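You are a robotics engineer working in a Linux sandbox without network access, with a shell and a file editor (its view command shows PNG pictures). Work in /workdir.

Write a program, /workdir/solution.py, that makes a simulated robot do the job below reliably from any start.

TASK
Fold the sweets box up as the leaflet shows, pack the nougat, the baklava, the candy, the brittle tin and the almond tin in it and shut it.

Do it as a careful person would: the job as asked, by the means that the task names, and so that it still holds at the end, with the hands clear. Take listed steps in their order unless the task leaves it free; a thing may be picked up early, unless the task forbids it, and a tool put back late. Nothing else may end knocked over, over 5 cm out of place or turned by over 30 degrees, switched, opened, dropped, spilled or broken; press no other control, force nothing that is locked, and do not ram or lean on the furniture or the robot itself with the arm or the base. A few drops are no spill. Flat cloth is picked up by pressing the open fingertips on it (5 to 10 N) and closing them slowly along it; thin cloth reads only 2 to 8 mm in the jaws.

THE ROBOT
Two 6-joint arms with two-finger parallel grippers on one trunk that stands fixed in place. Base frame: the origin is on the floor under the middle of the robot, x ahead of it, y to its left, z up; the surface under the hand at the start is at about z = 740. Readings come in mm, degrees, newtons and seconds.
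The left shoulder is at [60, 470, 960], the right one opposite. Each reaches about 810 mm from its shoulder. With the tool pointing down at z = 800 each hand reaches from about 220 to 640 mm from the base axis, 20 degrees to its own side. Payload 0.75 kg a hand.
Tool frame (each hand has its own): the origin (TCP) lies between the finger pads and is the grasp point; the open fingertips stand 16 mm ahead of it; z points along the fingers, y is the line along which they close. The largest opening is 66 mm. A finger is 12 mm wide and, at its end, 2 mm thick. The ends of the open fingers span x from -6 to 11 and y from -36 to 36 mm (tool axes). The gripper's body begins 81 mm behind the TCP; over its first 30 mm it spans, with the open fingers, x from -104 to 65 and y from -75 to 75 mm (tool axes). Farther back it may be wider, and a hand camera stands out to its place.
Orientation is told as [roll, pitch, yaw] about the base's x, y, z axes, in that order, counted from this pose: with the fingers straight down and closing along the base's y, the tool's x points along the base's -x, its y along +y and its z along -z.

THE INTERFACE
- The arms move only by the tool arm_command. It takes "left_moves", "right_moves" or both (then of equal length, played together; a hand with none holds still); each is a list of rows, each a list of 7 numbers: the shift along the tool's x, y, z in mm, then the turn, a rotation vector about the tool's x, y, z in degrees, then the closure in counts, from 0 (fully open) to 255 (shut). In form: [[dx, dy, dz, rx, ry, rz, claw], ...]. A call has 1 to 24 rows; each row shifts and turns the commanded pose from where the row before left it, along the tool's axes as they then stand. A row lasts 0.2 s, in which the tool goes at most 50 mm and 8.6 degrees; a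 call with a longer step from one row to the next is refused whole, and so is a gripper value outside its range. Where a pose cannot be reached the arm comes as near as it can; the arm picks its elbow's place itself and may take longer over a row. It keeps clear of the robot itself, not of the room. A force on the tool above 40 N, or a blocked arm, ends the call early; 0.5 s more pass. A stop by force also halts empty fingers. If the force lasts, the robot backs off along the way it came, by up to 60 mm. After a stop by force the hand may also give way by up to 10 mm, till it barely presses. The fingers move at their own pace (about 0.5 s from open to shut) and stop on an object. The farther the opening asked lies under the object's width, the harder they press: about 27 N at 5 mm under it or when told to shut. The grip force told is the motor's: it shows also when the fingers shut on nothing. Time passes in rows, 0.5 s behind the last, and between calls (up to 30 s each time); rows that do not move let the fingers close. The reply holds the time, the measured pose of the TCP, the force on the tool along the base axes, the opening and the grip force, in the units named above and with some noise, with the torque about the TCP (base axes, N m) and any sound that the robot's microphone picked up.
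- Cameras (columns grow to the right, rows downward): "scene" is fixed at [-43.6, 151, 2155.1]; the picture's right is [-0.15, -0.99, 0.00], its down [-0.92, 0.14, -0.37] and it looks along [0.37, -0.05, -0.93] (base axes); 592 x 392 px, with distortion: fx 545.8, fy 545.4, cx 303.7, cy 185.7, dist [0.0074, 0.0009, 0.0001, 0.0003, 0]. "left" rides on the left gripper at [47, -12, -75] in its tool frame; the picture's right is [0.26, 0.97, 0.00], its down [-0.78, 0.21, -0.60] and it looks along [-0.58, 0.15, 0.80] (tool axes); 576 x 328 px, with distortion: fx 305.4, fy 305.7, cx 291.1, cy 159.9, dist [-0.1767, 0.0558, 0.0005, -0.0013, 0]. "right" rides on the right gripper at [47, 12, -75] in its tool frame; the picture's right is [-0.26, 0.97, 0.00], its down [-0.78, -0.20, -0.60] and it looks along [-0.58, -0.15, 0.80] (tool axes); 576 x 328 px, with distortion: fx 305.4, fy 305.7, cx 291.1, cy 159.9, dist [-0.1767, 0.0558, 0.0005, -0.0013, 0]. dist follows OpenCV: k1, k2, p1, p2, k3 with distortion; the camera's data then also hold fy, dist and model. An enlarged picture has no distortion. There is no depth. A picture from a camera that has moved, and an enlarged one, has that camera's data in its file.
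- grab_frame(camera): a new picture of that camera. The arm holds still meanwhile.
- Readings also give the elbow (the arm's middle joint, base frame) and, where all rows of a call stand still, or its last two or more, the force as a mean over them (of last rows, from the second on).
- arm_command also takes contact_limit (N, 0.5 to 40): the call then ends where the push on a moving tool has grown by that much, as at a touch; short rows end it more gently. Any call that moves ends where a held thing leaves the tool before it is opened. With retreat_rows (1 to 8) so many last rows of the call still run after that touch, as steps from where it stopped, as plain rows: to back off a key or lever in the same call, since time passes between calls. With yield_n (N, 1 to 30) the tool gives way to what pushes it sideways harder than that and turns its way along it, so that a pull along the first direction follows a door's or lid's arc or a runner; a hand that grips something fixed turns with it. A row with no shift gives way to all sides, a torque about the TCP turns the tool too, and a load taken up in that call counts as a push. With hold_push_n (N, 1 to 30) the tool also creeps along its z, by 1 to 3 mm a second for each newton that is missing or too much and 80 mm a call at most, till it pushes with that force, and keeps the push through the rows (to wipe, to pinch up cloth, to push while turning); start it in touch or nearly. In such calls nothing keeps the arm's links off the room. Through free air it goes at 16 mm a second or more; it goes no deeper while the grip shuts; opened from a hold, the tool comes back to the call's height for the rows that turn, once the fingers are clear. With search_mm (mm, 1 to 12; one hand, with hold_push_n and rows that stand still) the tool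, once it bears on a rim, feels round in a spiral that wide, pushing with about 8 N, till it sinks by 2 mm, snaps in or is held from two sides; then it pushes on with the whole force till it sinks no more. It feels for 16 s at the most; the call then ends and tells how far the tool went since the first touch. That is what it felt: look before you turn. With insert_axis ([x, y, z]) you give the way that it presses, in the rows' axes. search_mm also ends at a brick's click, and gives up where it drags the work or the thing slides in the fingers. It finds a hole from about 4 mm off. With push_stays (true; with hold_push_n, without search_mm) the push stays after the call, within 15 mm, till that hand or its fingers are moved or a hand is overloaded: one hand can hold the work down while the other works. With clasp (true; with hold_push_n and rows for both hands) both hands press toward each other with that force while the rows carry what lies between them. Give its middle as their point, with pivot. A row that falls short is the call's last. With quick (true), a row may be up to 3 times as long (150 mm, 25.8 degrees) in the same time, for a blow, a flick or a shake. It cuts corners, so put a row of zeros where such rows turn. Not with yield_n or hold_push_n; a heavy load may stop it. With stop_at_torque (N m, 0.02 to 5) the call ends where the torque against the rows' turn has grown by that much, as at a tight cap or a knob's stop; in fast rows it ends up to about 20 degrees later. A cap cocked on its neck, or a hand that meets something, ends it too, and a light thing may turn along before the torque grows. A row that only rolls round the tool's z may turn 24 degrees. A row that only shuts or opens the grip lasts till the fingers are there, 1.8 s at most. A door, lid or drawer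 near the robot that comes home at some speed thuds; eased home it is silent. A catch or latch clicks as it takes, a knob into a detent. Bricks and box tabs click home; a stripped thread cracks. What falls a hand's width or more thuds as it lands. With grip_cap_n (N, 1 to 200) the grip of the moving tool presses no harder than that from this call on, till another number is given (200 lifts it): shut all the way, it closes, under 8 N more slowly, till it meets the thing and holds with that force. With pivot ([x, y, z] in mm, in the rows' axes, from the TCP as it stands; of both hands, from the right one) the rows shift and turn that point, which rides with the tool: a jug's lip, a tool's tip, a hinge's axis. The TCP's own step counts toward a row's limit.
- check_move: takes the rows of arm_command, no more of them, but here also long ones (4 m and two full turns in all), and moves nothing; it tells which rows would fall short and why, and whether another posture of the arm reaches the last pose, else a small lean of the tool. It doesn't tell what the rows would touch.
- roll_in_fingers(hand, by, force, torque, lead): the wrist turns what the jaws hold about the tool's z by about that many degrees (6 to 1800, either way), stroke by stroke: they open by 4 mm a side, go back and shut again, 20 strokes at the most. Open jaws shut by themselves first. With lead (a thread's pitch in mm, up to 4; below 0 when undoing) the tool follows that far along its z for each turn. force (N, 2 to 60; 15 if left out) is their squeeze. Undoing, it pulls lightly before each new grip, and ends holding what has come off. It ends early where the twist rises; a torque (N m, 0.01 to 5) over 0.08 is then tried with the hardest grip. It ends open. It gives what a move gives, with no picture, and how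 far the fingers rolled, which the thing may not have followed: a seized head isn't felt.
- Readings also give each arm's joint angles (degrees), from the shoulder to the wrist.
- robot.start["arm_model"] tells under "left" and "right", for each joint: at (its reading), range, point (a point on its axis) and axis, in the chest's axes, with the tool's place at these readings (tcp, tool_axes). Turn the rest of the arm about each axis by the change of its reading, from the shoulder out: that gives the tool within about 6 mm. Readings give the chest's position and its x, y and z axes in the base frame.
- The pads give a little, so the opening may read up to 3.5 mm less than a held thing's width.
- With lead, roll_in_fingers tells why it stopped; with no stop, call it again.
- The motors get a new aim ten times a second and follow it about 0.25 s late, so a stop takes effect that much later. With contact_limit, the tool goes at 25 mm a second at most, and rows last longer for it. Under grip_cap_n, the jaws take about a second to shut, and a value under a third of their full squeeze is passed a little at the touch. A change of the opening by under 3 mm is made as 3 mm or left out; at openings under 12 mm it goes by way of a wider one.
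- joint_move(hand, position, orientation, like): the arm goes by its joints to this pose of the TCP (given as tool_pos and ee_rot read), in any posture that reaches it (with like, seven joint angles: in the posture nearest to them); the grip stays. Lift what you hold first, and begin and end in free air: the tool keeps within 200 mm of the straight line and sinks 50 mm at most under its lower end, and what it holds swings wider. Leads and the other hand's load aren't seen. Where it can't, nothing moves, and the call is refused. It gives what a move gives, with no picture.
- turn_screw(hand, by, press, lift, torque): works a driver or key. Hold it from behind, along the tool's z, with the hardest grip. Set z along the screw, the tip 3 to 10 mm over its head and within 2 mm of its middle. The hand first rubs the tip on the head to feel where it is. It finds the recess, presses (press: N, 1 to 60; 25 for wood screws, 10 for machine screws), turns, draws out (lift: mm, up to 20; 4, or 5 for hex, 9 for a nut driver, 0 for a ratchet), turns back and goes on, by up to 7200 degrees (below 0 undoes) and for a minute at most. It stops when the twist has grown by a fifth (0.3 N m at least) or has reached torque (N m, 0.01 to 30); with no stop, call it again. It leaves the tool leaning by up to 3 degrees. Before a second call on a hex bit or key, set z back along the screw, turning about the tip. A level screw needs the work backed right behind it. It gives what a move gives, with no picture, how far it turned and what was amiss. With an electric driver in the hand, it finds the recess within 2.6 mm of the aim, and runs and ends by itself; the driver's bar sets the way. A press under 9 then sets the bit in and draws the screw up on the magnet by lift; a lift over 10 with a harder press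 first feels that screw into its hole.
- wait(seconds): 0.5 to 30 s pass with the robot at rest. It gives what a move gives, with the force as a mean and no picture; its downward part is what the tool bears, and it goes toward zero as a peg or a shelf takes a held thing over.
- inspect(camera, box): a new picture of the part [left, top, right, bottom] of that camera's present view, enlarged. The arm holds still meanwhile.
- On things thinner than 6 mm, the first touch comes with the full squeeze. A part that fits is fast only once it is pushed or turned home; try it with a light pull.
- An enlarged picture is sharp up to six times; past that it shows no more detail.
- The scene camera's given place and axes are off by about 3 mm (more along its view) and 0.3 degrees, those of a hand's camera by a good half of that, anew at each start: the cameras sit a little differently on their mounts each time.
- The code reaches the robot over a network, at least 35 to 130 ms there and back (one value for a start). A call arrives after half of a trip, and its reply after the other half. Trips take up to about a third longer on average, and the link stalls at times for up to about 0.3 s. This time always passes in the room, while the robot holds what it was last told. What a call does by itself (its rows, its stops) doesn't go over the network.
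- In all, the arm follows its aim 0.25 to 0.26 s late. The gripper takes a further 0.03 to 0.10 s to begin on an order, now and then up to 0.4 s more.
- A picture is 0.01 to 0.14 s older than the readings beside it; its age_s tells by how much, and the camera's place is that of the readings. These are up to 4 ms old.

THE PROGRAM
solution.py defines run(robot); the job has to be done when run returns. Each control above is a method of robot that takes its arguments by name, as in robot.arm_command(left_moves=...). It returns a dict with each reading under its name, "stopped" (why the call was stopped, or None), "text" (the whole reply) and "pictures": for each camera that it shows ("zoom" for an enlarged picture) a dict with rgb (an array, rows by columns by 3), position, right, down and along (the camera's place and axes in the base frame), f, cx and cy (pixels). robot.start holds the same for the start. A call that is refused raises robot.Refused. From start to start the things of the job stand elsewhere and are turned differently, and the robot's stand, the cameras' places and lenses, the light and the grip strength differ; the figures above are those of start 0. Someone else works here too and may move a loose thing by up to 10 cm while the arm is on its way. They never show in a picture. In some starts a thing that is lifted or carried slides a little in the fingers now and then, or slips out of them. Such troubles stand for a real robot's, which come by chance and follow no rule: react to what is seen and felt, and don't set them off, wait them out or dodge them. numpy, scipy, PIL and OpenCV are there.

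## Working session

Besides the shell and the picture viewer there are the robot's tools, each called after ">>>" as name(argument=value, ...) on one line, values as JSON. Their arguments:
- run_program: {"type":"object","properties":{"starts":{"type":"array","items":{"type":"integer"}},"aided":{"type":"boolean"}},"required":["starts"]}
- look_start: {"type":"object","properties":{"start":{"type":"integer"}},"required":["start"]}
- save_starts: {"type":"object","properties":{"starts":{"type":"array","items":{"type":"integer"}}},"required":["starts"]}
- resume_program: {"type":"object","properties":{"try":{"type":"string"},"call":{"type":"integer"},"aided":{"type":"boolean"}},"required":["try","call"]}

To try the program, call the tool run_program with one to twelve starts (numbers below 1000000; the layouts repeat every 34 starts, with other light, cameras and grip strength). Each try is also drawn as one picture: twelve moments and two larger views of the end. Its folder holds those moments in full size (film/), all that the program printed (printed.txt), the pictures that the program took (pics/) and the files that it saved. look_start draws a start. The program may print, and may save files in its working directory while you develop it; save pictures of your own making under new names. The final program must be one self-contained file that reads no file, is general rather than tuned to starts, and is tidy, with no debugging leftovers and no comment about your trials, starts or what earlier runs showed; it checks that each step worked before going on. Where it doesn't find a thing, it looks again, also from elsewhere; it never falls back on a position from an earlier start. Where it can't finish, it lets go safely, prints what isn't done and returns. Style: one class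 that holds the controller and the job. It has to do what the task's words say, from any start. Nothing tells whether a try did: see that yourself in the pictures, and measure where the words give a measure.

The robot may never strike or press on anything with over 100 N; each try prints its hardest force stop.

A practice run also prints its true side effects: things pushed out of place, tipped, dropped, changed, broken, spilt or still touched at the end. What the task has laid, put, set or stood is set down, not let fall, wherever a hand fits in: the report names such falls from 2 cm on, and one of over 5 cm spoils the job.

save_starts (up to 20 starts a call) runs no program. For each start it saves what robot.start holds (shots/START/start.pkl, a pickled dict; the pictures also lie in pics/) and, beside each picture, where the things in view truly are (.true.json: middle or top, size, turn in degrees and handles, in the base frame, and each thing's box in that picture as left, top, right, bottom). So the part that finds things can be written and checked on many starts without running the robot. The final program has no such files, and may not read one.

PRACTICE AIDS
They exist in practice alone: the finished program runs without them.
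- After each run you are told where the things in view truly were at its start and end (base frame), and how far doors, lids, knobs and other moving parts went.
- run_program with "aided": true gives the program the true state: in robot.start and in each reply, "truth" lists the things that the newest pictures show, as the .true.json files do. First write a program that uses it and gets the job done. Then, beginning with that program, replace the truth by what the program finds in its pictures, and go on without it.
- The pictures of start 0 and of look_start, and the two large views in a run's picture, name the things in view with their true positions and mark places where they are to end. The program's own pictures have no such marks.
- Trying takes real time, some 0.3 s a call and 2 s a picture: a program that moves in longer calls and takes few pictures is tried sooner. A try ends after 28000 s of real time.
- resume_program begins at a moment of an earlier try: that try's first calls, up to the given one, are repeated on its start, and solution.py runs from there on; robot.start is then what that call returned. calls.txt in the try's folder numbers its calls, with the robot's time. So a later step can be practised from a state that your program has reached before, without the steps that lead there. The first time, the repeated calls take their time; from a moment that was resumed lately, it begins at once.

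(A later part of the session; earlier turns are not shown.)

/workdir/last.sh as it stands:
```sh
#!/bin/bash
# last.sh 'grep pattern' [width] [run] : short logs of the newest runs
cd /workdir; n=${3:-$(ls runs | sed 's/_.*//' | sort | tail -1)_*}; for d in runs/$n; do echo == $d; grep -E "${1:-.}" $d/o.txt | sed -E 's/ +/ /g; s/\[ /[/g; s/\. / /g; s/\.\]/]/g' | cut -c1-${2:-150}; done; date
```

>>> run_program(starts=[45,48,49,52,53,16,17,20,21,22], aided=true)

```text
start 45: the program ran to its end; ended at 1754 s after 979 calls; force stops 0; side effects: none; picture: runs/060_start45/film.png
truly, at the start (base frame, mm): sweets box middle [406.0, 5.0, 741.0], turned 2.0 degrees; nougat middle [379.0, 410.0, 750.0], turned -50.0 degrees; sweets box inside top [406.0, 7.0, 743.0], turned 2.0 degrees; baklava middle [578.0, 377.0, 750.0], turned 137.0 degrees; candy middle [650.0, 348.0, 750.0], turned -89.0 degrees; brittle tin middle [679.0, -324.0, 750.0], turned 46.0 degrees; almond tin middle [353.0, -310.0, 750.0], turned 44.0 degrees; sweets box left front ear middle [301.0, -109.0, 741.0], turned to -0.0 degrees (shut 90.0, open 0.0); sweets box left side middle [297.0, 1.0, 741.0], turned to 0.0 degrees (shut 90.0, open 0.0); sweets box front wall middle [410.0, -104.0, 741.0], turned to -0.0 degrees (shut 90.0, open 0.0); sweets box wall top middle [411.0, -132.0, 741.0], turned to -0.0 degrees (shut 90.0, open 0.0); sweets box inner wall middle [412.0, -160.0, 741.0], turned to -0.0 degrees (shut 90.0, open 0.0); sweets box left back ear middle [293.0, 110.0, 741.0], turned to 0.0 degrees (shut 90.0, open 0.0); sweets box lid middle [398.0, 218.0, 741.0], turned to 0.0 degrees (shut 90.0, open 0.0); sweets box lid flap middle [394.0, 318.0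, 741.0], turned to 0.0 degrees (shut 90.0, open 0.0); sweets box right lid wing middle [496.0, 225.0, 741.0], turned to 0.0 degrees (shut 90.0, open 0.0)
truly, at the end (base frame, mm): sweets box middle [393.0, -16.0, 741.0], turned -1.0 degrees; nougat middle [343.0, 10.0, 753.0], turned -91.0 degrees; sweets box inside top [393.0, -14.0, 743.0], turned -1.0 degrees; baklava middle [391.0, 11.0, 753.0], turned 89.0 degrees; candy middle [433.0, 10.0, 753.0], turned -91.0 degrees; brittle tin middle [358.0, -57.0, 753.0], turned 124.0 degrees; almond tin middle [422.0, -51.0, 753.0], turned 98.0 degrees; sweets box wall top middle [392.0, -97.0, 792.0], turned to 79.7 degrees (shut 90.0, open 0.0); sweets box front wall middle [392.0, -100.0, 767.0], turned to 89.5 degrees (shut 90.0, open 0.0); sweets box lid flap middle [392.0, -88.0, 773.0], turned to 87.8 degrees (shut 90.0, open 0.0); sweets box inner wall middle [392.0, -93.0, 768.0], turned to 99.3 degrees (shut 90.0, open 0.0); sweets box lid middle [393.0, -8.0, 793.0], turned to 91.7 degrees (shut 90.0, open 0.0); sweets box right lid wing middle [473.0, -13.0, 773.0], turned to 90.1 degrees (shut 90.0, open 0.0); sweets box right side middle [478.0, -17.0, 767.0], turned to 89.5 degrees (shut 90.0, open 0.0); sweets box back wall middle [395.0, 70.0, 767.0], turned to 87.4 degrees (shut 90.0, open 0.0); sweets box right back ear middle [451.0, 65.0, 767.0], turned to 89.4 degrees (shut 90.0, open 0.0)
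truly, parts that move: sweets box left front ear turns from 90 (shut) to 0 (open) degrees: -0 at the start, -19.2 to 139.9 on the way, 89.6 at the end; sweets box left side turns from 90 (shut) to 0 (open) degrees: 0 at the start, 0 to 143 on the way, 89.5 at the end; sweets box front wall turns from 90 (shut) to 0 (open) degrees: -0 at the start, -0.2 to 91.7 on the way, 89.5 at the end; sweets box wall top turns from 90 (shut) to 0 (open) degrees: -0 at the start, -0.3 to 81.7 on the way, 79.7 at the end; sweets box inner wall turns from 90 (shut) to 0 (open) degrees: -0 at the start, -0 to 124.1 on the way, 99.3 at the end; sweets box left back ear turns from 90 (shut) to 0 (open) degrees: 0 at the start, -19.2 to 141.7 on the way, 89.4 at the end; sweets box lid turns from 90 (shut) to 0 (open) degrees: 0 at the start, -0.6 to 92.4 on the way, 91.7 at the end; sweets box lid flap turns from 90 (shut) to 0 (open) degrees: 0 at the start, 0 to 134.2 on the way, 87.8 at the end

start 48: the program ran to its end; ended at 1873 s after 1049 calls; force stops 0; side effects: none; picture: runs/060_start48/film.png
truly, at the start (base frame, mm): sweets box middle [405.0, 50.0, 741.0], turned 173.0 degrees; nougat middle [522.0, 362.0, 750.0], turned 110.0 degrees; sweets box inside top [405.0, 48.0, 743.0], turned 173.0 degrees; baklava middle [693.0, 388.0, 750.0], turned -102.0 degrees; candy middle [303.0, 342.0, 750.0], turned 28.0 degrees; brittle tin middle [460.0, -336.0, 750.0], turned -134.0 degrees; almond tin middle [566.0, -322.0, 750.0], turned -179.0 degrees; sweets box back wall middle [391.0, -59.0, 741.0], turned to -0.0 degrees (shut 90.0, open 0.0); sweets box right back ear middle [283.0, -45.0, 741.0], turned to 0.0 degrees (shut 90.0, open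 0.0); sweets box lid middle [379.0, -162.0, 741.0], turned to 0.0 degrees (shut 90.0, open 0.0); sweets box right lid wing middle [280.0, -153.0, 741.0], turned to 0.0 degrees (shut 90.0, open 0.0); sweets box right side middle [296.0, 63.0, 741.0], turned to 0.0 degrees (shut 90.0, open 0.0); sweets box left back ear middle [500.0, -72.0, 741.0], turned to 0.0 degrees (shut 90.0, open 0.0); sweets box left lid wing middle [476.0, -177.0, 741.0], turned to 0.0 degrees (shut 90.0, open 0.0); sweets box left side middle [513.0, 36.0, 741.0], turned to 0.0 degrees (shut 90.0, open 0.0); sweets box lid flap middle [366.0, -261.0, 741.0], turned to 0.0 degrees (shut 90.0, open 0.0)
truly, at the end (base frame, mm): sweets box middle [395.0, 11.0, 741.0], turned 177.0 degrees; nougat middle [441.0, 31.0, 753.0], turned 86.0 degrees; sweets box inside top [395.0, 9.0, 743.0], turned 177.0 degrees; baklava middle [393.0, 31.0, 753.0], turned -94.0 degrees; candy middle [350.0, 34.0, 753.0], turned 87.0 degrees; brittle tin middle [425.0, -33.0, 753.0], turned -51.0 degrees; almond tin middle [359.0, -29.0, 753.0], turned -138.0 degrees; sweets box wall top middle [399.0, 91.0, 792.0], turned to 78.7 degrees (shut 90.0, open 0.0); sweets box left front ear middle [454.0, 88.0, 767.0], turned to 89.6 degrees (shut 90.0, open 0.0); sweets box front wall middle [399.0, 95.0, 767.0], turned to 89.5 degrees (shut 90.0, open 0.0); sweets box inner wall middle [399.0, 88.0, 768.0], turned to 100.4 degrees (shut 90.0, open 0.0); sweets box lid middle [394.0, 5.0, 788.0], turned to 92.4 degrees (shut 90.0, open 0.0); sweets box left side middle [479.0, 6.0, 767.0], turned to 89.5 degrees (shut 90.0, open 0.0); sweets box left lid wing middle [474.0, 4.0, 769.0], turned to 89.7 degrees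 (shut 90.0, open 0.0); sweets box left back ear middle [446.0, -73.0, 767.0], turned to 89.6 degrees (shut 90.0, open 0.0); sweets box back wall middle [390.0, -73.0, 767.0], turned to 90.0 degrees (shut 90.0, open 0.0)
truly, parts that move: sweets box back wall turns from 90 (shut) to 0 (open) degrees: -0 at the start, -0.7 to 90.5 on the way, 90 at the end; sweets box right back ear turns from 90 (shut) to 0 (open) degrees: 0 at the start, -11.4 to 142.8 on the way, 89.6 at the end; sweets box lid turns from 90 (shut) to 0 (open) degrees: 0 at the start, -0.6 to 92.4 on the way, 92.4 at the end; sweets box right lid wing turns from 90 (shut) to 0 (open) degrees: 0 at the start, 0 to 149.2 on the way, 88.5 at the end; sweets box right side turns from 90 (shut) to 0 (open) degrees: 0 at the start, 0 to 140.1 on the way, 89.5 at the end; sweets box left back ear turns from 90 (shut) to 0 (open) degrees: 0 at the start, -17.9 to 144.3 on the way, 89.6 at the end; sweets box left lid wing turns from 90 (shut) to 0 (open) degrees: 0 at the start, 0 to 151.4 on the way, 89.7 at the end; sweets box left side turns from 90 (shut) to 0 (open) degrees: 0 at the start, -0.4 to 142.7 on the way, 89.5 at the end

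start 49: the program ran to its end; ended at 2088 s after 1122 calls; force stops 0; side effects: none; picture: runs/060_start49/film.png
truly, at the start (base frame, mm): sweets box middle [330.0, 66.0, 741.0], turned -176.0 degrees; sweets box inside top [330.0, 64.0, 743.0], turned -176.0 degrees; baklava middle [474.0, 350.0, 750.0], turned 75.0 degrees; candy middle [452.0, 498.0, 750.0], turned 109.0 degrees; brittle tin middle [483.0, -276.0, 750.0], turned -161.0 degrees; almond tin middle [250.0, -345.0, 750.0], turned 168.0 degrees; sweets box inner wall middle [317.0, 231.0, 741.0], turned to 0.0 degrees (shut 90.0, open 0.0); sweets box wall top middle [319.0, 203.0, 741.0], turned to -0.0 degrees (shut 90.0, open 0.0); sweets box back wall middle [338.0, -43.0, 741.0], turned to -0.0 degrees (shut 90.0, open 0.0); sweets box left front ear middle [430.0, 184.0, 741.0], turned to -0.0 degrees (shut 90.0, open 0.0); sweets box right back ear middle [229.0, -51.0, 741.0], turned to 0.0 degrees (shut 90.0, open 0.0); sweets box front wall middle [322.0, 175.0, 741.0], turned to -0.0 degrees (shut 90.0, open 0.0); sweets box right side middle [221.0, 58.0, 741.0], turned to 0.0 degrees (shut 90.0, open 0.0); sweets box lid middle [346.0, -147.0, 741.0], turned to 0.0 degrees (shut 90.0, open 0.0); sweets box right lid wing middle [248.0, -158.0, 741.0], turned to 0.0 degrees (shut 90.0, open 0.0); sweets box left back ear middle [447.0, -34.0, 741.0], turned to 0.0 degrees (shut 90.0, open 0.0)
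truly, at the end (base frame, mm): sweets box middle [390.0, 12.0, 741.0], turned -177.0 degrees; nougat middle [440.0, 34.0, 753.0], turned -85.0 degrees; sweets box inside top [390.0, 10.0, 743.0], turned -177.0 degrees; baklava middle [388.0, 32.0, 753.0], turned 93.0 degrees; candy middle [341.0, 31.0, 753.0], turned 93.0 degrees; brittle tin middle [423.0, -27.0, 753.0], turned -98.0 degrees; almond tin middle [359.0, -30.0, 753.0], turned -116.0 degrees; sweets box wall top middle [386.0, 93.0, 792.0], turned to 78.3 degrees (shut 90.0, open 0.0); sweets box front wall middle [386.0, 96.0, 767.0], turned to 89.6 degrees (shut 90.0, open 0.0); sweets box lid flap middle [386.0, 84.0, 772.0], turned to 87.6 degrees (shut 90.0, open 0.0); sweets box inner wall middle [386.0, 89.0, 768.0], turned to 100.8 degrees (shut 90.0, open 0.0); sweets box right front ear middle [331.0, 90.0, 767.0], turned to 89.6 degrees (shut 90.0, open 0.0); sweets box lid middle [391.0, 5.0, 792.0], turned to 92.0 degrees (shut 90.0, open 0.0); sweets box left lid wing middle [470.0, 12.0, 773.0], turned to 88.8 degrees (shut 90.0, open 0.0); sweets box left side middle [474.0, 16.0, 767.0], turned to 89.5 degrees (shut 90.0, open 0.0); sweets box back wall middle [395.0, -73.0, 767.0], turned to 87.4 degrees (shut 90.0, open 0.0)
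truly, parts that move: sweets box inner wall turns from 90 (shut) to 0 (open) degrees: 0 at the start, 0 to 122.9 on the way, 100.8 at the end; sweets box wall top turns from 90 (shut) to 0 (open) degrees: -0 at the start, -2.4 to 80 on the way, 78.3 at the end; sweets box back wall turns from 90 (shut) to 0 (open) degrees: -0 at the start, -1.4 to 89.8 on the way, 87.4 at the end; sweets box left front ear turns from 90 (shut) to 0 (open) degrees: -0 at the start, -13.9 to 147.4 on the way, 89.6 at the end; sweets box right back ear turns from 90 (shut) to 0 (open) degrees: 0 at the start, -17.8 to 141.7 on the way, 89.4 at the end; sweets box front wall turns from 90 (shut) to 0 (open) degrees: -0 at the start, -0.8 to 90.8 on the way, 89.6 at the end; sweets box right side turns from 90 (shut) to 0 (open) degrees: 0 at the start, 0 to 142.6 on the way, 89.5 at the end; sweets box lid turns from 90 (shut) to 0 (open) degrees: 0 at the start, -0.6 to 92.7 on the way, 92 at the end

start 52: the program ran to its end; ended at 1989 s after 1079 calls; force stops 0; side effects: none; picture: runs/060_start52/film.png
truly, at the start (base frame, mm): sweets box middle [324.0, 38.0, 741.0], turned 141.0 degrees; nougat middle [288.0, 317.0, 750.0], turned 46.0 degrees; sweets box inside top [323.0, 36.0, 743.0], turned 141.0 degrees; baklava middle [639.0, 360.0, 750.0], turned 114.0 degrees; candy middle [442.0, 332.0, 750.0], turned 8.0 degrees; brittle tin middle [257.0, -348.0, 750.0], turned 90.0 degrees; almond tin middle [534.0, -456.0, 750.0], turned 179.0 degrees; sweets box left back ear middle [341.0, -115.0, 741.0], turned to 0.0 degrees (shut 90.0, open 0.0); sweets box left side middle [409.0, -31.0, 741.0], turned to -0.0 degrees (shut 90.0, open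 0.0); sweets box back wall middle [255.0, -48.0, 741.0], turned to -0.0 degrees (shut 90.0, open 0.0); sweets box left lid wing middle [265.0, -193.0, 741.0], turned to 0.0 degrees (shut 90.0, open 0.0); sweets box right front ear middle [307.0, 192.0, 741.0], turned to -0.0 degrees (shut 90.0, open 0.0); sweets box front wall middle [392.0, 123.0, 741.0], turned to -0.0 degrees (shut 90.0, open 0.0); sweets box lid middle [190.0, -129.0, 741.0], turned to -0.0 degrees (shut 90.0, open 0.0); sweets box wall top middle [410.0, 145.0, 741.0], turned to -0.0 degrees (shut 90.0, open 0.0); sweets box right side middle [238.0, 106.0, 741.0], turned to 0.0 degrees (shut 90.0, open 0.0)
truly, at the end (base frame, mm): sweets box middle [393.0, 7.0, 741.0], turned 178.0 degrees; nougat middle [444.0, 29.0, 753.0], turned -94.0 degrees; sweets box inside top [393.0, 5.0, 743.0], turned 178.0 degrees; baklava middle [392.0, 29.0, 753.0], turned -93.0 degrees; candy middle [345.0, 29.0, 753.0], turned -93.0 degrees; brittle tin middle [421.0, -37.0, 753.0], turned 1.0 degrees; almond tin middle [358.0, -36.0, 753.0], turned -120.0 degrees; sweets box wall top middle [396.0, 87.0, 792.0], turned to 75.4 degrees (shut 90.0, open 0.0); sweets box left front ear middle [451.0, 85.0, 767.0], turned to 89.6 degrees (shut 90.0, open 0.0); sweets box front wall middle [396.0, 91.0, 767.0], turned to 89.6 degrees (shut 90.0, open 0.0); sweets box inner wall middle [396.0, 84.0, 769.0], turned to 103.5 degrees (shut 90.0, open 0.0); sweets box right front ear middle [341.0, 89.0, 767.0], turned to 89.6 degrees (shut 90.0, open 0.0); sweets box lid middle [393.0, 2.0, 788.0], turned to 92.4 degrees (shut 90.0, open 0.0); sweets box left side middle [477.0, 3.0, 767.0], turned to 89.5 degrees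 (shut 90.0, open 0.0); sweets box left lid wing middle [472.0, 1.0, 769.0], turned to 91.5 degrees (shut 90.0, open 0.0); sweets box left back ear middle [446.0, -76.0, 767.0], turned to 89.6 degrees (shut 90.0, open 0.0)
truly, parts that move: sweets box left back ear turns from 90 (shut) to 0 (open) degrees: 0 at the start, -12 to 144.9 on the way, 89.6 at the end; sweets box left side turns from 90 (shut) to 0 (open) degrees: -0 at the start, -0 to 140.4 on the way, 89.5 at the end; sweets box back wall turns from 90 (shut) to 0 (open) degrees: -0 at the start, -1.1 to 90.5 on the way, 90 at the end; sweets box left lid wing turns from 90 (shut) to 0 (open) degrees: 0 at the start, 0 to 154.7 on the way, 91.5 at the end; sweets box right front ear turns from 90 (shut) to 0 (open) degrees: -0 at the start, -10.2 to 143.1 on the way, 89.6 at the end; sweets box front wall turns from 90 (shut) to 0 (open) degrees: -0 at the start, -0.2 to 91.4 on the way, 89.6 at the end; sweets box lid turns from 90 (shut) to 0 (open) degrees: -0 at the start, -0.1 to 92.4 on the way, 92.4 at the end; sweets box wall top turns from 90 (shut) to 0 (open) degrees: -0 at the start, -0.3 to 80.1 on the way, 75.4 at the end

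start 53: the program ran to its end; ended at 1906 s after 1170 calls; force stops 0; side effects: none; picture: runs/060_start53/film.png
truly, at the start (base frame, mm): sweets box middle [368.0, -128.0, 741.0], turned -158.0 degrees; nougat middle [285.0, 368.0, 750.0], turned -51.0 degrees; sweets box inside top [369.0, -130.0, 743.0], turned -158.0 degrees; baklava middle [395.0, 248.0, 750.0], turned -15.0 degrees; candy middle [433.0, 388.0, 750.0], turned 71.0 degrees; brittle tin middle [322.0, -467.0, 750.0], turned -80.0 degrees; almond tin middle [353.0, -561.0, 750.0], turned -129.0 degrees; sweets box back wall middle [410.0, -229.0, 741.0], turned to -0.0 degrees (shut 90.0, open 0.0); sweets box right back ear middle [309.0, -270.0, 741.0], turned to 0.0 degrees (shut 90.0, open 0.0); sweets box lid middle [450.0, -325.0, 741.0], turned to 0.0 degrees (shut 90.0, open 0.0); sweets box right lid wing middle [360.0, -366.0, 741.0], turned to 0.0 degrees (shut 90.0, open 0.0); sweets box right side middle [267.0, -170.0, 741.0], turned to 0.0 degrees (shut 90.0, open 0.0); sweets box left back ear middle [511.0, -187.0, 741.0], turned to 0.0 degrees (shut 90.0, open 0.0); sweets box left lid wing middle [542.0, -290.0, 741.0], turned to 0.0 degrees (shut 90.0, open 0.0); sweets box lid flap middle [488.0, -417.0, 741.0], turned to 0.0 degrees (shut 90.0, open 0.0); sweets box left side middle [469.0, -86.0, 741.0], turned to 0.0 degrees (shut 90.0, open 0.0)
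truly, at the end (base frame, mm): sweets box middle [390.0, 11.0, 741.0], turned -179.0 degrees; nougat middle [436.0, 35.0, 753.0], turned 91.0 degrees; sweets box inside top [390.0, 10.0, 743.0], turned -179.0 degrees; baklava middle [388.0, 32.0, 753.0], turned -89.0 degrees; candy middle [343.0, 31.0, 753.0], turned 91.0 degrees; brittle tin middle [421.0, -30.0, 753.0], turned 11.0 degrees; almond tin middle [359.0, -30.0, 753.0], turned -40.0 degrees; sweets box wall top middle [389.0, 92.0, 792.0], turned to 78.6 degrees (shut 90.0, open 0.0); sweets box left front ear middle [443.0, 93.0, 767.0], turned to 89.6 degrees (shut 90.0, open 0.0); sweets box front wall middle [389.0, 96.0, 767.0], turned to 89.6 degrees (shut 90.0, open 0.0); sweets box inner wall middle [389.0, 89.0, 768.0], turned to 100.4 degrees (shut 90.0, open 0.0); sweets box lid middle [390.0, 4.0, 791.0], turned to 93.0 degrees (shut 90.0, open 0.0); sweets box left lid wing middle [470.0, 9.0, 771.0], turned to 87.9 degrees (shut 90.0, open 0.0); sweets box left side middle [474.0, 13.0, 767.0], turned to 89.6 degrees (shut 90.0, open 0.0); sweets box back wall middle [392.0, -74.0, 767.0], turned to 87.5 degrees (shut 90.0, open 0.0); sweets box right lid wing middle [310.0, 6.0, 771.0], turned to 88.0 degrees (shut 90.0, open 0.0)
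truly, parts that move: sweets box back wall turns from 90 (shut) to 0 (open) degrees: -0 at the start, -0.8 to 90.5 on the way, 87.5 at the end; sweets box right back ear turns from 90 (shut) to 0 (open) degrees: 0 at the start, -10 to 142.9 on the way, 89.4 at the end; sweets box lid turns from 90 (shut) to 0 (open) degrees: 0 at the start, -0.1 to 93.2 on the way, 93 at the end; sweets box right lid wing turns from 90 (shut) to 0 (open) degrees: 0 at the start, 0 to 148.3 on the way, 88 at the end; sweets box right side turns from 90 (shut) to 0 (open) degrees: 0 at the start, 0 to 139.4 on the way, 89.6 at the end; sweets box left back ear turns from 90 (shut) to 0 (open) degrees: 0 at the start, -13.7 to 143.1 on the way, 89.4 at the end; sweets box left lid wing turns from 90 (shut) to 0 (open) degrees: 0 at the start, 0 to 148.7 on the way, 87.9 at the end; sweets box lid flap turns from 90 (shut) to 0 (open) degrees: 0 at the start, 0 to 138.9 on the way, 86.8 at the end

start 16: the program ran to its end; ended at 1973 s after 1106 calls; force stops 0; side effects: none; picture: runs/060_start16/film.png
truly, at the start (base frame, mm): sweets box middle [445.0, -47.0, 741.0], turned 26.0 degrees; nougat middle [504.0, 413.0, 750.0], turned 120.0 degrees; sweets box inside top [444.0, -45.0, 743.0], turned 26.0 degrees; baklava middle [351.0, 318.0, 750.0], turned 83.0 degrees; candy middle [603.0, 394.0, 750.0], turned -111.0 degrees; brittle tin middle [501.0, -433.0, 750.0], turned 69.0 degrees; almond tin middle [469.0, -340.0, 750.0], turned 17.0 degrees; sweets box left side middle [347.0, -95.0, 741.0], turned to 0.0 degrees (shut 90.0, open 0.0); sweets box left front ear middle [396.0, -194.0, 741.0], turned to -0.0 degrees (shut 90.0, open 0.0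); sweets box lid middle [351.0, 145.0, 741.0], turned to -0.0 degrees (shut 90.0, open 0.0); sweets box left lid wing middle [261.0, 104.0, 741.0], turned to 0.0 degrees (shut 90.0, open 0.0); sweets box lid flap middle [307.0, 234.0, 741.0], turned to 0.0 degrees (shut 90.0, open 0.0); sweets box left back ear middle [299.0, 3.0, 741.0], turned to 0.0 degrees (shut 90.0, open 0.0); sweets box back wall middle [397.0, 51.0, 741.0], turned to -0.0 degrees (shut 90.0, open 0.0); sweets box right lid wing middle [438.0, 191.0, 741.0], turned to 0.0 degrees (shut 90.0, open 0.0); sweets box front wall middle [493.0, -145.0, 741.0], turned to -0.0 degrees (shut 90.0, open 0.0)
truly, at the end (base frame, mm): sweets box middle [392.0, -14.0, 741.0], turned 2.0 degrees; nougat middle [342.0, 8.0, 753.0], turned 90.0 degrees; sweets box inside top [392.0, -12.0, 743.0], turned 2.0 degrees; baklava middle [392.0, 11.0, 753.0], turned 92.0 degrees; candy middle [437.0, 15.0, 753.0], turned -87.0 degrees; brittle tin middle [360.0, -52.0, 753.0], turned 169.0 degrees; almond tin middle [423.0, -47.0, 753.0], turned 77.0 degrees; sweets box wall top middle [395.0, -95.0, 792.0], turned to 78.5 degrees (shut 90.0, open 0.0); sweets box right front ear middle [450.0, -93.0, 767.0], turned to 89.6 degrees (shut 90.0, open 0.0); sweets box front wall middle [395.0, -98.0, 767.0], turned to 89.6 degrees (shut 90.0, open 0.0); sweets box inner wall middle [395.0, -91.0, 768.0], turned to 100.5 degrees (shut 90.0, open 0.0); sweets box lid flap middle [395.0, -87.0, 772.0], turned to 87.4 degrees (shut 90.0, open 0.0); sweets box left front ear middle [340.0, -97.0, 767.0], turned to 89.6 degrees (shut 90.0, open 0.0); sweets box lid middle [392.0, -7.0, 792.0], turned to 92.3 degrees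 (shut 90.0, open 0.0); sweets box right lid wing middle [470.0, -7.0, 773.0], turned to 94.1 degrees (shut 90.0, open 0.0); sweets box right side middle [476.0, -11.0, 767.0], turned to 89.5 degrees (shut 90.0, open 0.0)
truly, parts that move: sweets box left side turns from 90 (shut) to 0 (open) degrees: 0 at the start, 0 to 143.6 on the way, 89.5 at the end; sweets box left front ear turns from 90 (shut) to 0 (open) degrees: -0 at the start, -20.7 to 141.2 on the way, 89.6 at the end; sweets box lid turns from 90 (shut) to 0 (open) degrees: -0 at the start, -0.1 to 92.4 on the way, 92.3 at the end; sweets box left lid wing turns from 90 (shut) to 0 (open) degrees: 0 at the start, 0 to 152.6 on the way, 89.2 at the end; sweets box lid flap turns from 90 (shut) to 0 (open) degrees: 0 at the start, 0 to 137.8 on the way, 87.4 at the end; sweets box left back ear turns from 90 (shut) to 0 (open) degrees: 0 at the start, -20.7 to 144 on the way, 85 at the end; sweets box back wall turns from 90 (shut) to 0 (open) degrees: -0 at the start, -1 to 90.4 on the way, 87.4 at the end; sweets box right lid wing turns from 90 (shut) to 0 (open) degrees: 0 at the start, 0 to 158.8 on the way, 94.1 at the end

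start 17: the program ran to its end; ended at 1991 s after 1090 calls; force stops 0; side effects: none; picture: runs/060_start17/film.png
truly, at the start (base frame, mm): sweets box middle [511.0, -26.0, 742.0], turned 3.0 degrees; nougat middle [480.0, 487.0, 750.0], turned 3.0 degrees; sweets box inside top [511.0, -25.0, 743.0], turned 3.0 degrees; baklava middle [309.0, 462.0, 750.0], turned 65.0 degrees; candy middle [551.0, 417.0, 750.0], turned 12.0 degrees; brittle tin middle [384.0, -314.0, 750.0], turned 156.0 degrees; almond tin middle [539.0, -287.0, 750.0], turned 89.0 degrees; sweets box lid flap middle [494.0, 286.0, 742.0], turned to -0.0 degrees (shut 90.0, open 0.0); sweets box left side middle [402.0, -32.0, 742.0], turned to -0.0 degrees (shut 90.0, open 0.0); sweets box left lid wing middle [401.0, 184.0, 741.0], turned to 0.0 degrees (shut 90.0, open 0.0); sweets box lid middle [499.0, 187.0, 741.0], turned to 0.0 degrees (shut 90.0, open 0.0); sweets box left back ear middle [396.0, 76.0, 742.0], turned to 0.0 degrees (shut 90.0, open 0.0); sweets box left front ear middle [408.0, -142.0, 742.0], turned to 0.0 degrees (shut 90.0, open 0.0); sweets box right lid wing middle [598.0, 195.0, 741.0], turned to 0.0 degrees (shut 90.0, open 0.0); sweets box back wall middle [505.0, 83.0, 742.0], turned to -0.0 degrees (shut 90.0, open 0.0); sweets box front wall middle [517.0, -135.0, 742.0], turned to 0.0 degrees (shut 90.0, open 0.0)
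truly, at the end (base frame, mm): sweets box middle [395.0, -14.0, 741.0], turned 1.0 degrees; nougat middle [343.0, 13.0, 753.0], turned 89.0 degrees; sweets box inside top [395.0, -12.0, 743.0], turned 1.0 degrees; baklava middle [394.0, 13.0, 753.0], turned -89.0 degrees; candy middle [437.0, 14.0, 753.0], turned 90.0 degrees; brittle tin middle [363.0, -52.0, 753.0], turned -142.0 degrees; almond tin middle [424.0, -53.0, 753.0], turned 165.0 degrees; sweets box wall top middle [396.0, -95.0, 792.0], turned to 80.5 degrees (shut 90.0, open 0.0); sweets box front wall middle [396.0, -98.0, 767.0], turned to 89.5 degrees (shut 90.0, open 0.0); sweets box inner wall middle [396.0, -91.0, 768.0], turned to 98.5 degrees (shut 90.0, open 0.0); sweets box lid middle [395.0, -7.0, 788.0], turned to 94.7 degrees (shut 90.0, open 0.0); sweets box right side middle [479.0, -13.0, 767.0], turned to 89.7 degrees (shut 90.0, open 0.0); sweets box right lid wing middle [474.0, -9.0, 769.0], turned to 92.5 degrees (shut 90.0, open 0.0); sweets box right back ear middle [451.0, 67.0, 767.0], turned to 89.5 degrees (shut 90.0, open 0.0); sweets box back wall middle [395.0, 71.0, 767.0], turned to 87.6 degrees (shut 90.0, open 0.0); sweets box left side middle [311.0, -15.0, 767.0], turned to 89.7 degrees (shut 90.0, open 0.0)
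truly, parts that move: sweets box lid flap turns from 90 (shut) to 0 (open) degrees: -0 at the start, -0 to 138.8 on the way, 85 at the end; sweets box left side turns from 90 (shut) to 0 (open) degrees: -0 at the start, -0 to 140.8 on the way, 89.7 at the end; sweets box left lid wing turns from 90 (shut) to 0 (open) degrees: 0 at the start, 0 to 158.1 on the way, 89.4 at the end; sweets box lid turns from 90 (shut) to 0 (open) degrees: 0 at the start, -0.9 to 94.8 on the way, 94.7 at the end; sweets box left back ear turns from 90 (shut) to 0 (open) degrees: 0 at the start, -13 to 142.7 on the way, 89.5 at the end; sweets box left front ear turns from 90 (shut) to 0 (open) degrees: 0 at the start, -13 to 141.1 on the way, 89.6 at the end; sweets box right lid wing turns from 90 (shut) to 0 (open) degrees: 0 at the start, 0 to 156.2 on the way, 92.5 at the end; sweets box back wall turns from 90 (shut) to 0 (open) degrees: -0 at the start, -0.4 to 89 on the way, 87.6 at the end

start 20: the program ran to its end; ended at 1819 s after 1012 calls; force stops 0; side effects: none; picture: runs/060_start20/film.png
truly, at the start (base frame, mm): sweets box middle [443.0, -58.0, 741.0], turned 27.0 degrees; nougat middle [505.0, 378.0, 750.0], turned -36.0 degrees; sweets box inside top [442.0, -57.0, 743.0], turned 27.0 degrees; baklava middle [362.0, 390.0, 750.0], turned 97.0 degrees; candy middle [598.0, 309.0, 750.0], turned -61.0 degrees; brittle tin middle [386.0, -403.0, 750.0], turned 139.0 degrees; almond tin middle [514.0, -360.0, 750.0], turned 102.0 degrees; sweets box left side middle [346.0, -107.0, 741.0], turned to 0.0 degrees (shut 90.0, open 0.0); sweets box left back ear middle [297.0, -10.0, 741.0], turned to 0.0 degrees (shut 90.0, open 0.0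); sweets box left front ear middle [396.0, -205.0, 741.0], turned to -0.0 degrees (shut 90.0, open 0.0); sweets box back wall middle [394.0, 39.0, 741.0], turned to -0.0 degrees (shut 90.0, open 0.0); sweets box right lid wing middle [433.0, 180.0, 741.0], turned to 0.0 degrees (shut 90.0, open 0.0); sweets box front wall middle [492.0, -156.0, 741.0], turned to -0.0 degrees (shut 90.0, open 0.0); sweets box wall top middle [505.0, -181.0, 741.0], turned to -0.0 degrees (shut 90.0, open 0.0); sweets box lid flap middle [302.0, 221.0, 741.0], turned to 0.0 degrees (shut 90.0, open 0.0); sweets box lid middle [347.0, 132.0, 741.0], turned to -0.0 degrees (shut 90.0, open 0.0)
truly, at the end (base frame, mm): sweets box middle [400.0, -16.0, 741.0], turned -2.0 degrees; nougat middle [353.0, 12.0, 753.0], turned -93.0 degrees; sweets box inside top [400.0, -14.0, 743.0], turned -2.0 degrees; baklava middle [400.0, 11.0, 753.0], turned 88.0 degrees; candy middle [446.0, 10.0, 753.0], turned -92.0 degrees; brittle tin middle [367.0, -50.0, 753.0], turned -150.0 degrees; almond tin middle [427.0, -54.0, 753.0], turned 153.0 degrees; sweets box wall top middle [397.0, -97.0, 792.0], turned to 77.6 degrees (shut 90.0, open 0.0); sweets box right front ear middle [452.0, -98.0, 767.0], turned to 89.6 degrees (shut 90.0, open 0.0); sweets box front wall middle [397.0, -100.0, 767.0], turned to 89.6 degrees (shut 90.0, open 0.0); sweets box inner wall middle [397.0, -93.0, 768.0], turned to 101.4 degrees (shut 90.0, open 0.0); sweets box lid middle [400.0, -9.0, 788.0], turned to 94.1 degrees (shut 90.0, open 0.0); sweets box right side middle [484.0, -19.0, 767.0], turned to 89.7 degrees (shut 90.0, open 0.0); sweets box right lid wing middle [480.0, -14.0, 769.0], turned to 87.9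 degrees (shut 90.0, open 0.0); sweets box back wall middle [403.0, 69.0, 767.0], turned to 88.3 degrees (shut 90.0, open 0.0); sweets box right back ear middle [459.0, 63.0, 767.0], turned to 90.6 degrees (shut 90.0, open 0.0)
truly, parts that move: sweets box left side turns from 90 (shut) to 0 (open) degrees: 0 at the start, 0 to 143.1 on the way, 89.7 at the end; sweets box left back ear turns from 90 (shut) to 0 (open) degrees: 0 at the start, -19.4 to 142.6 on the way, 90.6 at the end; sweets box left front ear turns from 90 (shut) to 0 (open) degrees: -0 at the start, -19.4 to 139 on the way, 89.6 at the end; sweets box back wall turns from 90 (shut) to 0 (open) degrees: -0 at the start, -1.5 to 88.4 on the way, 88.3 at the end; sweets box right lid wing turns from 90 (shut) to 0 (open) degrees: 0 at the start, 0 to 147.7 on the way, 87.9 at the end; sweets box front wall turns from 90 (shut) to 0 (open) degrees: -0 at the start, -0.3 to 90.7 on the way, 89.6 at the end; sweets box wall top turns from 90 (shut) to 0 (open) degrees: -0 at the start, -0.1 to 80 on the way, 77.6 at the end; sweets box lid flap turns from 90 (shut) to 0 (open) degrees: 0 at the start, 0 to 135 on the way, 85.8 at the end

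start 21: the program ran to its end; ended at 1966 s after 1152 calls; force stops 0; side effects: none; picture: runs/060_start21/film.png
truly, at the start (base frame, mm): sweets box middle [454.0, -133.0, 741.0], turned -3.0 degrees; nougat middle [440.0, 313.0, 750.0], turned -135.0 degrees; sweets box inside top [454.0, -131.0, 743.0], turned -3.0 degrees; baklava middle [630.0, 279.0, 750.0], turned -169.0 degrees; candy middle [294.0, 417.0, 750.0], turned 72.0 degrees; brittle tin middle [577.0, -354.0, 750.0], turned 4.0 degrees; almond tin middle [510.0, -441.0, 750.0], turned -147.0 degrees; sweets box left lid wing middle [365.0, 88.0, 741.0], turned to 0.0 degrees (shut 90.0, open 0.0); sweets box lid middle [464.0, 80.0, 741.0], turned to 0.0 degrees (shut 90.0, open 0.0); sweets box lid flap middle [468.0, 180.0, 741.0], turned to 0.0 degrees (shut 90.0, open 0.0); sweets box left back ear middle [350.0, -19.0, 741.0], turned to 0.0 degrees (shut 90.0, open 0.0); sweets box left front ear middle [340.0, -237.0, 741.0], turned to -0.0 degrees (shut 90.0, open 0.0); sweets box left side middle [345.0, -128.0, 741.0], turned to 0.0 degrees (shut 90.0, open 0.0); sweets box front wall middle [449.0, -242.0, 741.0], turned to -0.0 degrees (shut 90.0, open 0.0); sweets box wall top middle [447.0, -270.0, 741.0], turned to -0.0 degrees (shut 90.0, open 0.0); sweets box back wall middle [459.0, -23.0, 741.0], turned to -0.0 degrees (shut 90.0, open 0.0)
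truly, at the end (base frame, mm): sweets box middle [390.0, -8.0, 741.0], turned -2.0 degrees; nougat middle [340.0, 20.0, 753.0], turned 88.0 degrees; sweets box inside top [390.0, -6.0, 743.0], turned -2.0 degrees; baklava middle [391.0, 17.0, 753.0], turned -92.0 degrees; candy middle [437.0, 17.0, 753.0], turned -92.0 degrees; brittle tin middle [358.0, -45.0, 753.0], turned 93.0 degrees; almond tin middle [420.0, -44.0, 753.0], turned -86.0 degrees; sweets box wall top middle [388.0, -89.0, 792.0], turned to 76.1 degrees (shut 90.0, open 0.0); sweets box right front ear middle [443.0, -90.0, 767.0], turned to 89.6 degrees (shut 90.0, open 0.0); sweets box front wall middle [388.0, -92.0, 767.0], turned to 89.6 degrees (shut 90.0, open 0.0); sweets box inner wall middle [388.0, -85.0, 768.0], turned to 102.8 degrees (shut 90.0, open 0.0); sweets box lid flap middle [388.0, -81.0, 771.0], turned to 87.2 degrees (shut 90.0, open 0.0); sweets box lid middle [391.0, -1.0, 792.0], turned to 92.5 degrees (shut 90.0, open 0.0); sweets box right lid wing middle [470.0, -6.0, 772.0], turned to 90.5 degrees (shut 90.0, open 0.0); sweets box right side middle [475.0, -10.0, 767.0], turned to 89.5 degrees (shut 90.0, open 0.0); sweets box back wall middle [393.0, 77.0, 767.0], turned to 87.4 degrees (shut 90.0, open 0.0)
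truly, parts that move: sweets box left lid wing turns from 90 (shut) to 0 (open) degrees: 0 at the start, 0 to 153.5 on the way, 89.1 at the end; sweets box lid turns from 90 (shut) to 0 (open) degrees: 0 at the start, -0.5 to 92.8 on the way, 92.5 at the end; sweets box lid flap turns from 90 (shut) to 0 (open) degrees: 0 at the start, 0 to 137.3 on the way, 87.2 at the end; sweets box left back ear turns from 90 (shut) to 0 (open) degrees: 0 at the start, -13.6 to 142.4 on the way, 89.4 at the end; sweets box left front ear turns from 90 (shut) to 0 (open) degrees: -0 at the start, -13.6 to 141.1 on the way, 89.6 at the end; sweets box left side turns from 90 (shut) to 0 (open) degrees: 0 at the start, 0 to 141.1 on the way, 89.5 at the end; sweets box front wall turns from 90 (shut) to 0 (open) degrees: -0 at the start, -0.3 to 91.3 on the way, 89.6 at the end; sweets box wall top turns from 90 (shut) to 0 (open) degrees: -0 at the start, -0.4 to 82.3 on the way, 76.1 at the end

start 22: the program ran to its end; ended at 1857 s after 1000 calls; force stops 1, the hardest at 40 N; side effects: none; picture: runs/060_start22/film.png
truly, at the start (base frame, mm): sweets box middle [406.0, -69.0, 741.0], turned -6.0 degrees; nougat middle [583.0, 321.0, 750.0], turned 8.0 degrees; sweets box inside top [407.0, -68.0, 743.0], turned -6.0 degrees; baklava middle [382.0, 426.0, 750.0], turned -176.0 degrees; candy middle [313.0, 285.0, 750.0], turned 59.0 degrees; brittle tin middle [424.0, -459.0, 750.0], turned -102.0 degrees; almond tin middle [258.0, -367.0, 750.0], turned 151.0 degrees; sweets box left lid wing middle [331.0, 157.0, 741.0], turned to 0.0 degrees (shut 90.0, open 0.0); sweets box left back ear middle [310.0, 51.0, 741.0], turned to 0.0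 degrees (shut 90.0, open 0.0); sweets box lid middle [429.0, 143.0, 741.0], turned to 0.0 degrees (shut 90.0, open 0.0); sweets box back wall middle [418.0, 39.0, 741.0], turned to -0.0 degrees (shut 90.0, open 0.0); sweets box lid flap middle [440.0, 242.0, 741.0], turned to 0.0 degrees (shut 90.0, open 0.0); sweets box left side middle [298.0, -58.0, 741.0], turned to 0.0 degrees (shut 90.0, open 0.0); sweets box right lid wing middle [528.0, 136.0, 741.0], turned to 0.0 degrees (shut 90.0, open 0.0); sweets box left front ear middle [286.0, -167.0, 741.0], turned to -0.0 degrees (shut 90.0, open 0.0); sweets box right back ear middle [526.0, 27.0, 741.0], turned to 0.0 degrees (shut 90.0, open 0.0)
truly, at the end (base frame, mm): sweets box middle [398.0, -13.0, 741.0], turned -2.0 degrees; nougat middle [349.0, 16.0, 753.0], turned 85.0 degrees; sweets box inside top [398.0, -11.0, 743.0], turned -2.0 degrees; baklava middle [397.0, 12.0, 753.0], turned -93.0 degrees; candy middle [443.0, 11.0, 753.0], turned 87.0 degrees; brittle tin middle [362.0, -50.0, 753.0], turned -15.0 degrees; almond tin middle [428.0, -48.0, 753.0], turned -109.0 degrees; sweets box wall top middle [395.0, -94.0, 792.0], turned to 78.7 degrees (shut 90.0, open 0.0); sweets box front wall middle [395.0, -97.0, 767.0], turned to 89.5 degrees (shut 90.0, open 0.0); sweets box lid flap middle [395.0, -85.0, 773.0], turned to 87.7 degrees (shut 90.0, open 0.0); sweets box inner wall middle [395.0, -90.0, 768.0], turned to 100.3 degrees (shut 90.0, open 0.0); sweets box lid middle [398.0, -6.0, 792.0], turned to 91.9 degrees (shut 90.0, open 0.0); sweets box right lid wing middle [477.0, -12.0, 773.0], turned to 90.5 degrees (shut 90.0, open 0.0); sweets box right side middle [482.0, -16.0,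 767.0], turned to 89.5 degrees (shut 90.0, open 0.0); sweets box back wall middle [401.0, 72.0, 767.0], turned to 87.4 degrees (shut 90.0, open 0.0); sweets box right back ear middle [457.0, 66.0, 767.0], turned to 89.4 degrees (shut 90.0, open 0.0)
truly, parts that move: sweets box left lid wing turns from 90 (shut) to 0 (open) degrees: 0 at the start, 0 to 154.8 on the way, 89 at the end; sweets box left back ear turns from 90 (shut) to 0 (open) degrees: 0 at the start, -13.5 to 144 on the way, 89.4 at the end; sweets box lid turns from 90 (shut) to 0 (open) degrees: 0 at the start, -0.7 to 92.4 on the way, 91.9 at the end; sweets box back wall turns from 90 (shut) to 0 (open) degrees: -0 at the start, -1.4 to 90.5 on the way, 87.4 at the end; sweets box lid flap turns from 90 (shut) to 0 (open) degrees: 0 at the start, 0 to 137.9 on the way, 87.7 at the end; sweets box left side turns from 90 (shut) to 0 (open) degrees: 0 at the start, 0 to 141.1 on the way, 89.5 at the end; sweets box right lid wing turns from 90 (shut) to 0 (open) degrees: 0 at the start, 0 to 153 on the way, 90.5 at the end; sweets box left front ear turns from 90 (shut) to 0 (open) degrees: -0 at the start, -13.5 to 140.9 on the way, 89.6 at the end
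```

```bash
cd /workdir; ./last.sh 'Trouble|Stopped|folded, packed|Traceback|unstick|tight route|resumed' 140; for d in runs/060_*; do grep SEE $d/o.txt | tail -1 | sed -E 's/ +/ /g' | cut -c1-170; done
```

```text
== runs/060_start16
Trouble: the nougat is not where it was
The box is folded, packed and shut.
== runs/060_start17
Trouble: a pose is out of reach
The box is folded, packed and shut.
== runs/060_start20
 resumed 185
Trouble: a pose is out of reach
The box is folded, packed and shut.
== runs/060_start21
Trouble: a pose is out of reach
Trouble: a pose is out of reach
Trouble: a pose is out of reach
Trouble: a pose is out of reach
tight route right -2.9
The box is folded, packed and shut.
== runs/060_start22
Trouble: stopped in row 7 (left hand): the force on the tool passed its limit at 40 N (the readings are from after the stop); the commanded 
 resumed 563
The box is folded, packed and shut.
== runs/060_start45
The box is folded, packed and shut.
== runs/060_start48
 resumed 482
The box is folded, packed and shut.
== runs/060_start49
 resumed 433
Trouble: the candy is nowhere to be seen
The box is folded, packed and shut.
== runs/060_start52
 resumed 485
Trouble: a pose is out of reach
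Trouble: a pose is out of reach
Trouble: a pose is out of reach
The box is folded, packed and shut.
== runs/060_start53
 resumed 523
Trouble: the candy is nowhere to be seen
Trouble: the candy is nowhere to be seen
Trouble: the candy is nowhere to be seen
The box is folded, packed and shut.
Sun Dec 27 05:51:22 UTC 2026
1106 SEE [392.7 -12.3 2.2] err [0.7 1.9 0.2] front=94(90) rim=17(78) inner=128(100) back=85 flap=100(87) side+=92(90) fear+=86(90) side-=91(90) fear-=86(90) wing-=83(89)
1090 SEE [395.6 -13.8 0.6] err [0.4 0.2 0. ] back=87 flap=68(85) bear+=83 side-=93(90) wing-=84(89)
1012 SEE [391.7 -13.7 -2. ] err [-8.3 2. 0.1] front=93(90) rim=21(78) inner=133(101) back=87 side-=93(90) fear-=86(90) bear-=86(91)
1152 SEE [392.3 -11. -1.6] err [ 2.2 -3. -0.1] rim=80(76) inner=99(103) back=88 side-=92(90) bear-=86(89) wing-=84(89)
1000 SEE [395.7 -13.2 -2. ] err [-2.4 -0.3 0.2] back=89 side-=100(90) wing-=83(89)
979 SEE [393.1 -17. -0.9] err [-0.1 -1.3 -0. ] front=94(90) rim=16(80) inner=128(99) back=87 wing+=87(90) side-=100(90) wing-=83(89)
1049 SEE [391.1 11.1 176.7] err [-3.5 0.6 -0.1] back=88(90) side+=93(90) bear+=84(90) wing+=84(88) bear-=83(90)
1122 SEE [ 392.9 10. -177.3] err [ 2.7 -1.9 -0.3] back=88(87) bear+=86(89) wing+=83(89) side-=90(90)
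1079 SEE [393.9 6.8 177.8] err [ 0.9 0.2 -0. ] rim=80(75) inner=99(104) back=89 side+=93(90) bear+=84(90) wing+=84(90) bear-=85(90)
1170 SEE [ 391.3 10.6 -179.2] err [ 1.1 -0.7 -0.3] back=88(88) side+=93(90) bear+=85(89) wing+=84(88) side-=91(90) bear-=83(89)
```

```bash
cd /workdir; for r in 17 20 21 52; do echo == $r; grep -B3 -A1 'out of reach' runs/060_start$r/o.txt | sed -E 's/ +/ /g; s/\[ /[/g; s/\. / /g; s/\.\]/]/g' | cut -c1-150; done
```

```text
== 17
 share 0.60
651 SEE [397.9 -70.5 0.7] err [-0 -0.4 0 ] wing-=23(21)
plan left wing 6.4 [6.4 4 ] right [0.4 0.5 -0.8] [13.5 -5.5] [4 268.9 4.2] [-0.1 -0.2 -1 ] 66.0
Trouble: a pose is out of reach
 share 0.61
== 20
366 v 270.0 tip [23.5 -71.6 27.4] e [-1.5 9.4 5.2] F [-3.8 -4.9 6.9] w 24.8 | 405 -77 741 0.0 inner=114.5 rim=33.5 front=89.4 fear+=89.5 fear-=89.5 si
369 squeezed [398 -72.2 -0.2] tip [25.1 -80.5 25.7] e [0.1 5 3.5] F [0.8 2.9 8.2] w 9.2 | 406 -74 742 0.0 inner=120.2 rim=57.9 front=90.5 fear+=90.0 f
presser 9.3 [0.6 -0.4 -0.7]
Trouble: a pose is out of reach
372 squeezed [398 -72.8 -0.2] tip [25.1 -80.8 25.2] e [0.1 4.2 3 ] F [-0 2.9 8 ] w 8.7 | 406 -74 742 0.0 inner=119.0 rim=60.4 front=90.5 fear+=90.0 fe
== 21
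 share 0.63
612 SEE [396.5 -75.3 -1.8] err [1.1 -3.1 -0.2] 
plan left wing 8.0 [8 4] right [0.4 0.5 -0.8] [13 -5.5] [4.1 268.9 4.2] [-0.1 -0.2 -1 ] 66.0
Trouble: a pose is out of reach
 share 0.64
638 SEE [396.4 -75.2 -1.7] err [1.1 -3 -0.2] wing-=18(17)
plan left wing 8.1 [8.1 5.9] right [0.4 0.5 -0.8] [13 -5.5] [4.1 268.9 4.2] [-0.1 -0.2 -1 ] 66.0
Trouble: a pose is out of reach
 share 0.64
664 SEE [396.2 -75.2 -1.7] err [1.1 -3 -0.2] wing-=18(17)
plan left wing 8.1 [8.1 4.3] right [0.4 0.5 -0.8] [13 -5.5] [4.1 268.9 4.2] [-0.1 -0.2 -1 ] 66.0
Trouble: a pose is out of reach
 share 0.64
691 SEE [396.2 -75 -1.6] err [1.1 -2.8 -0.2] wing-=18(17)
plan left wing 8.2 [8.2 -0.1] right [0.4 0.5 -0.8] [13.1 -5.5] [4.1 268.9 4.2] [-0.1 -0.2 -1 ] 66.0
Trouble: a pose is out of reach
tight route right -2.9
== 52
 share 0.64
500 SEE [402.3 70.7 179.9] err [0.5 0.6 0.2] wing+=20(20)
plan right wing 9.8 [9.8 4 ] left [0.4 -0.5 -0.8] [16.7 -5 ] [-4.2 224.5 5.6] [-0.2 0.5 -0.8] 66.0
Trouble: a pose is out of reach
 share 0.64
529 SEE [402.2 71.2 180 ] err [0.4 0.6 0.3] wing+=19(20)
plan right wing 10.0 [10 4.8] left [0.4 -0.5 -0.8] [16.6 -5 ] [-4.2 224.5 5.6] [-0.2 0.5 -0.8] 66.0
Trouble: a pose is out of reach
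 share 0.63
555 SEE [402.3 71.5 179.9] err [0.5 0.9 0.3] wing+=20(20)
plan right wing 10.2 [10.2 4.2] left [0.4 -0.5 -0.8] [16.7 -5 ] [-4.2 224.5 5.6] [-0.2 0.5 -0.8] 66.0
Trouble: a pose is out of reach
 share 0.64
```

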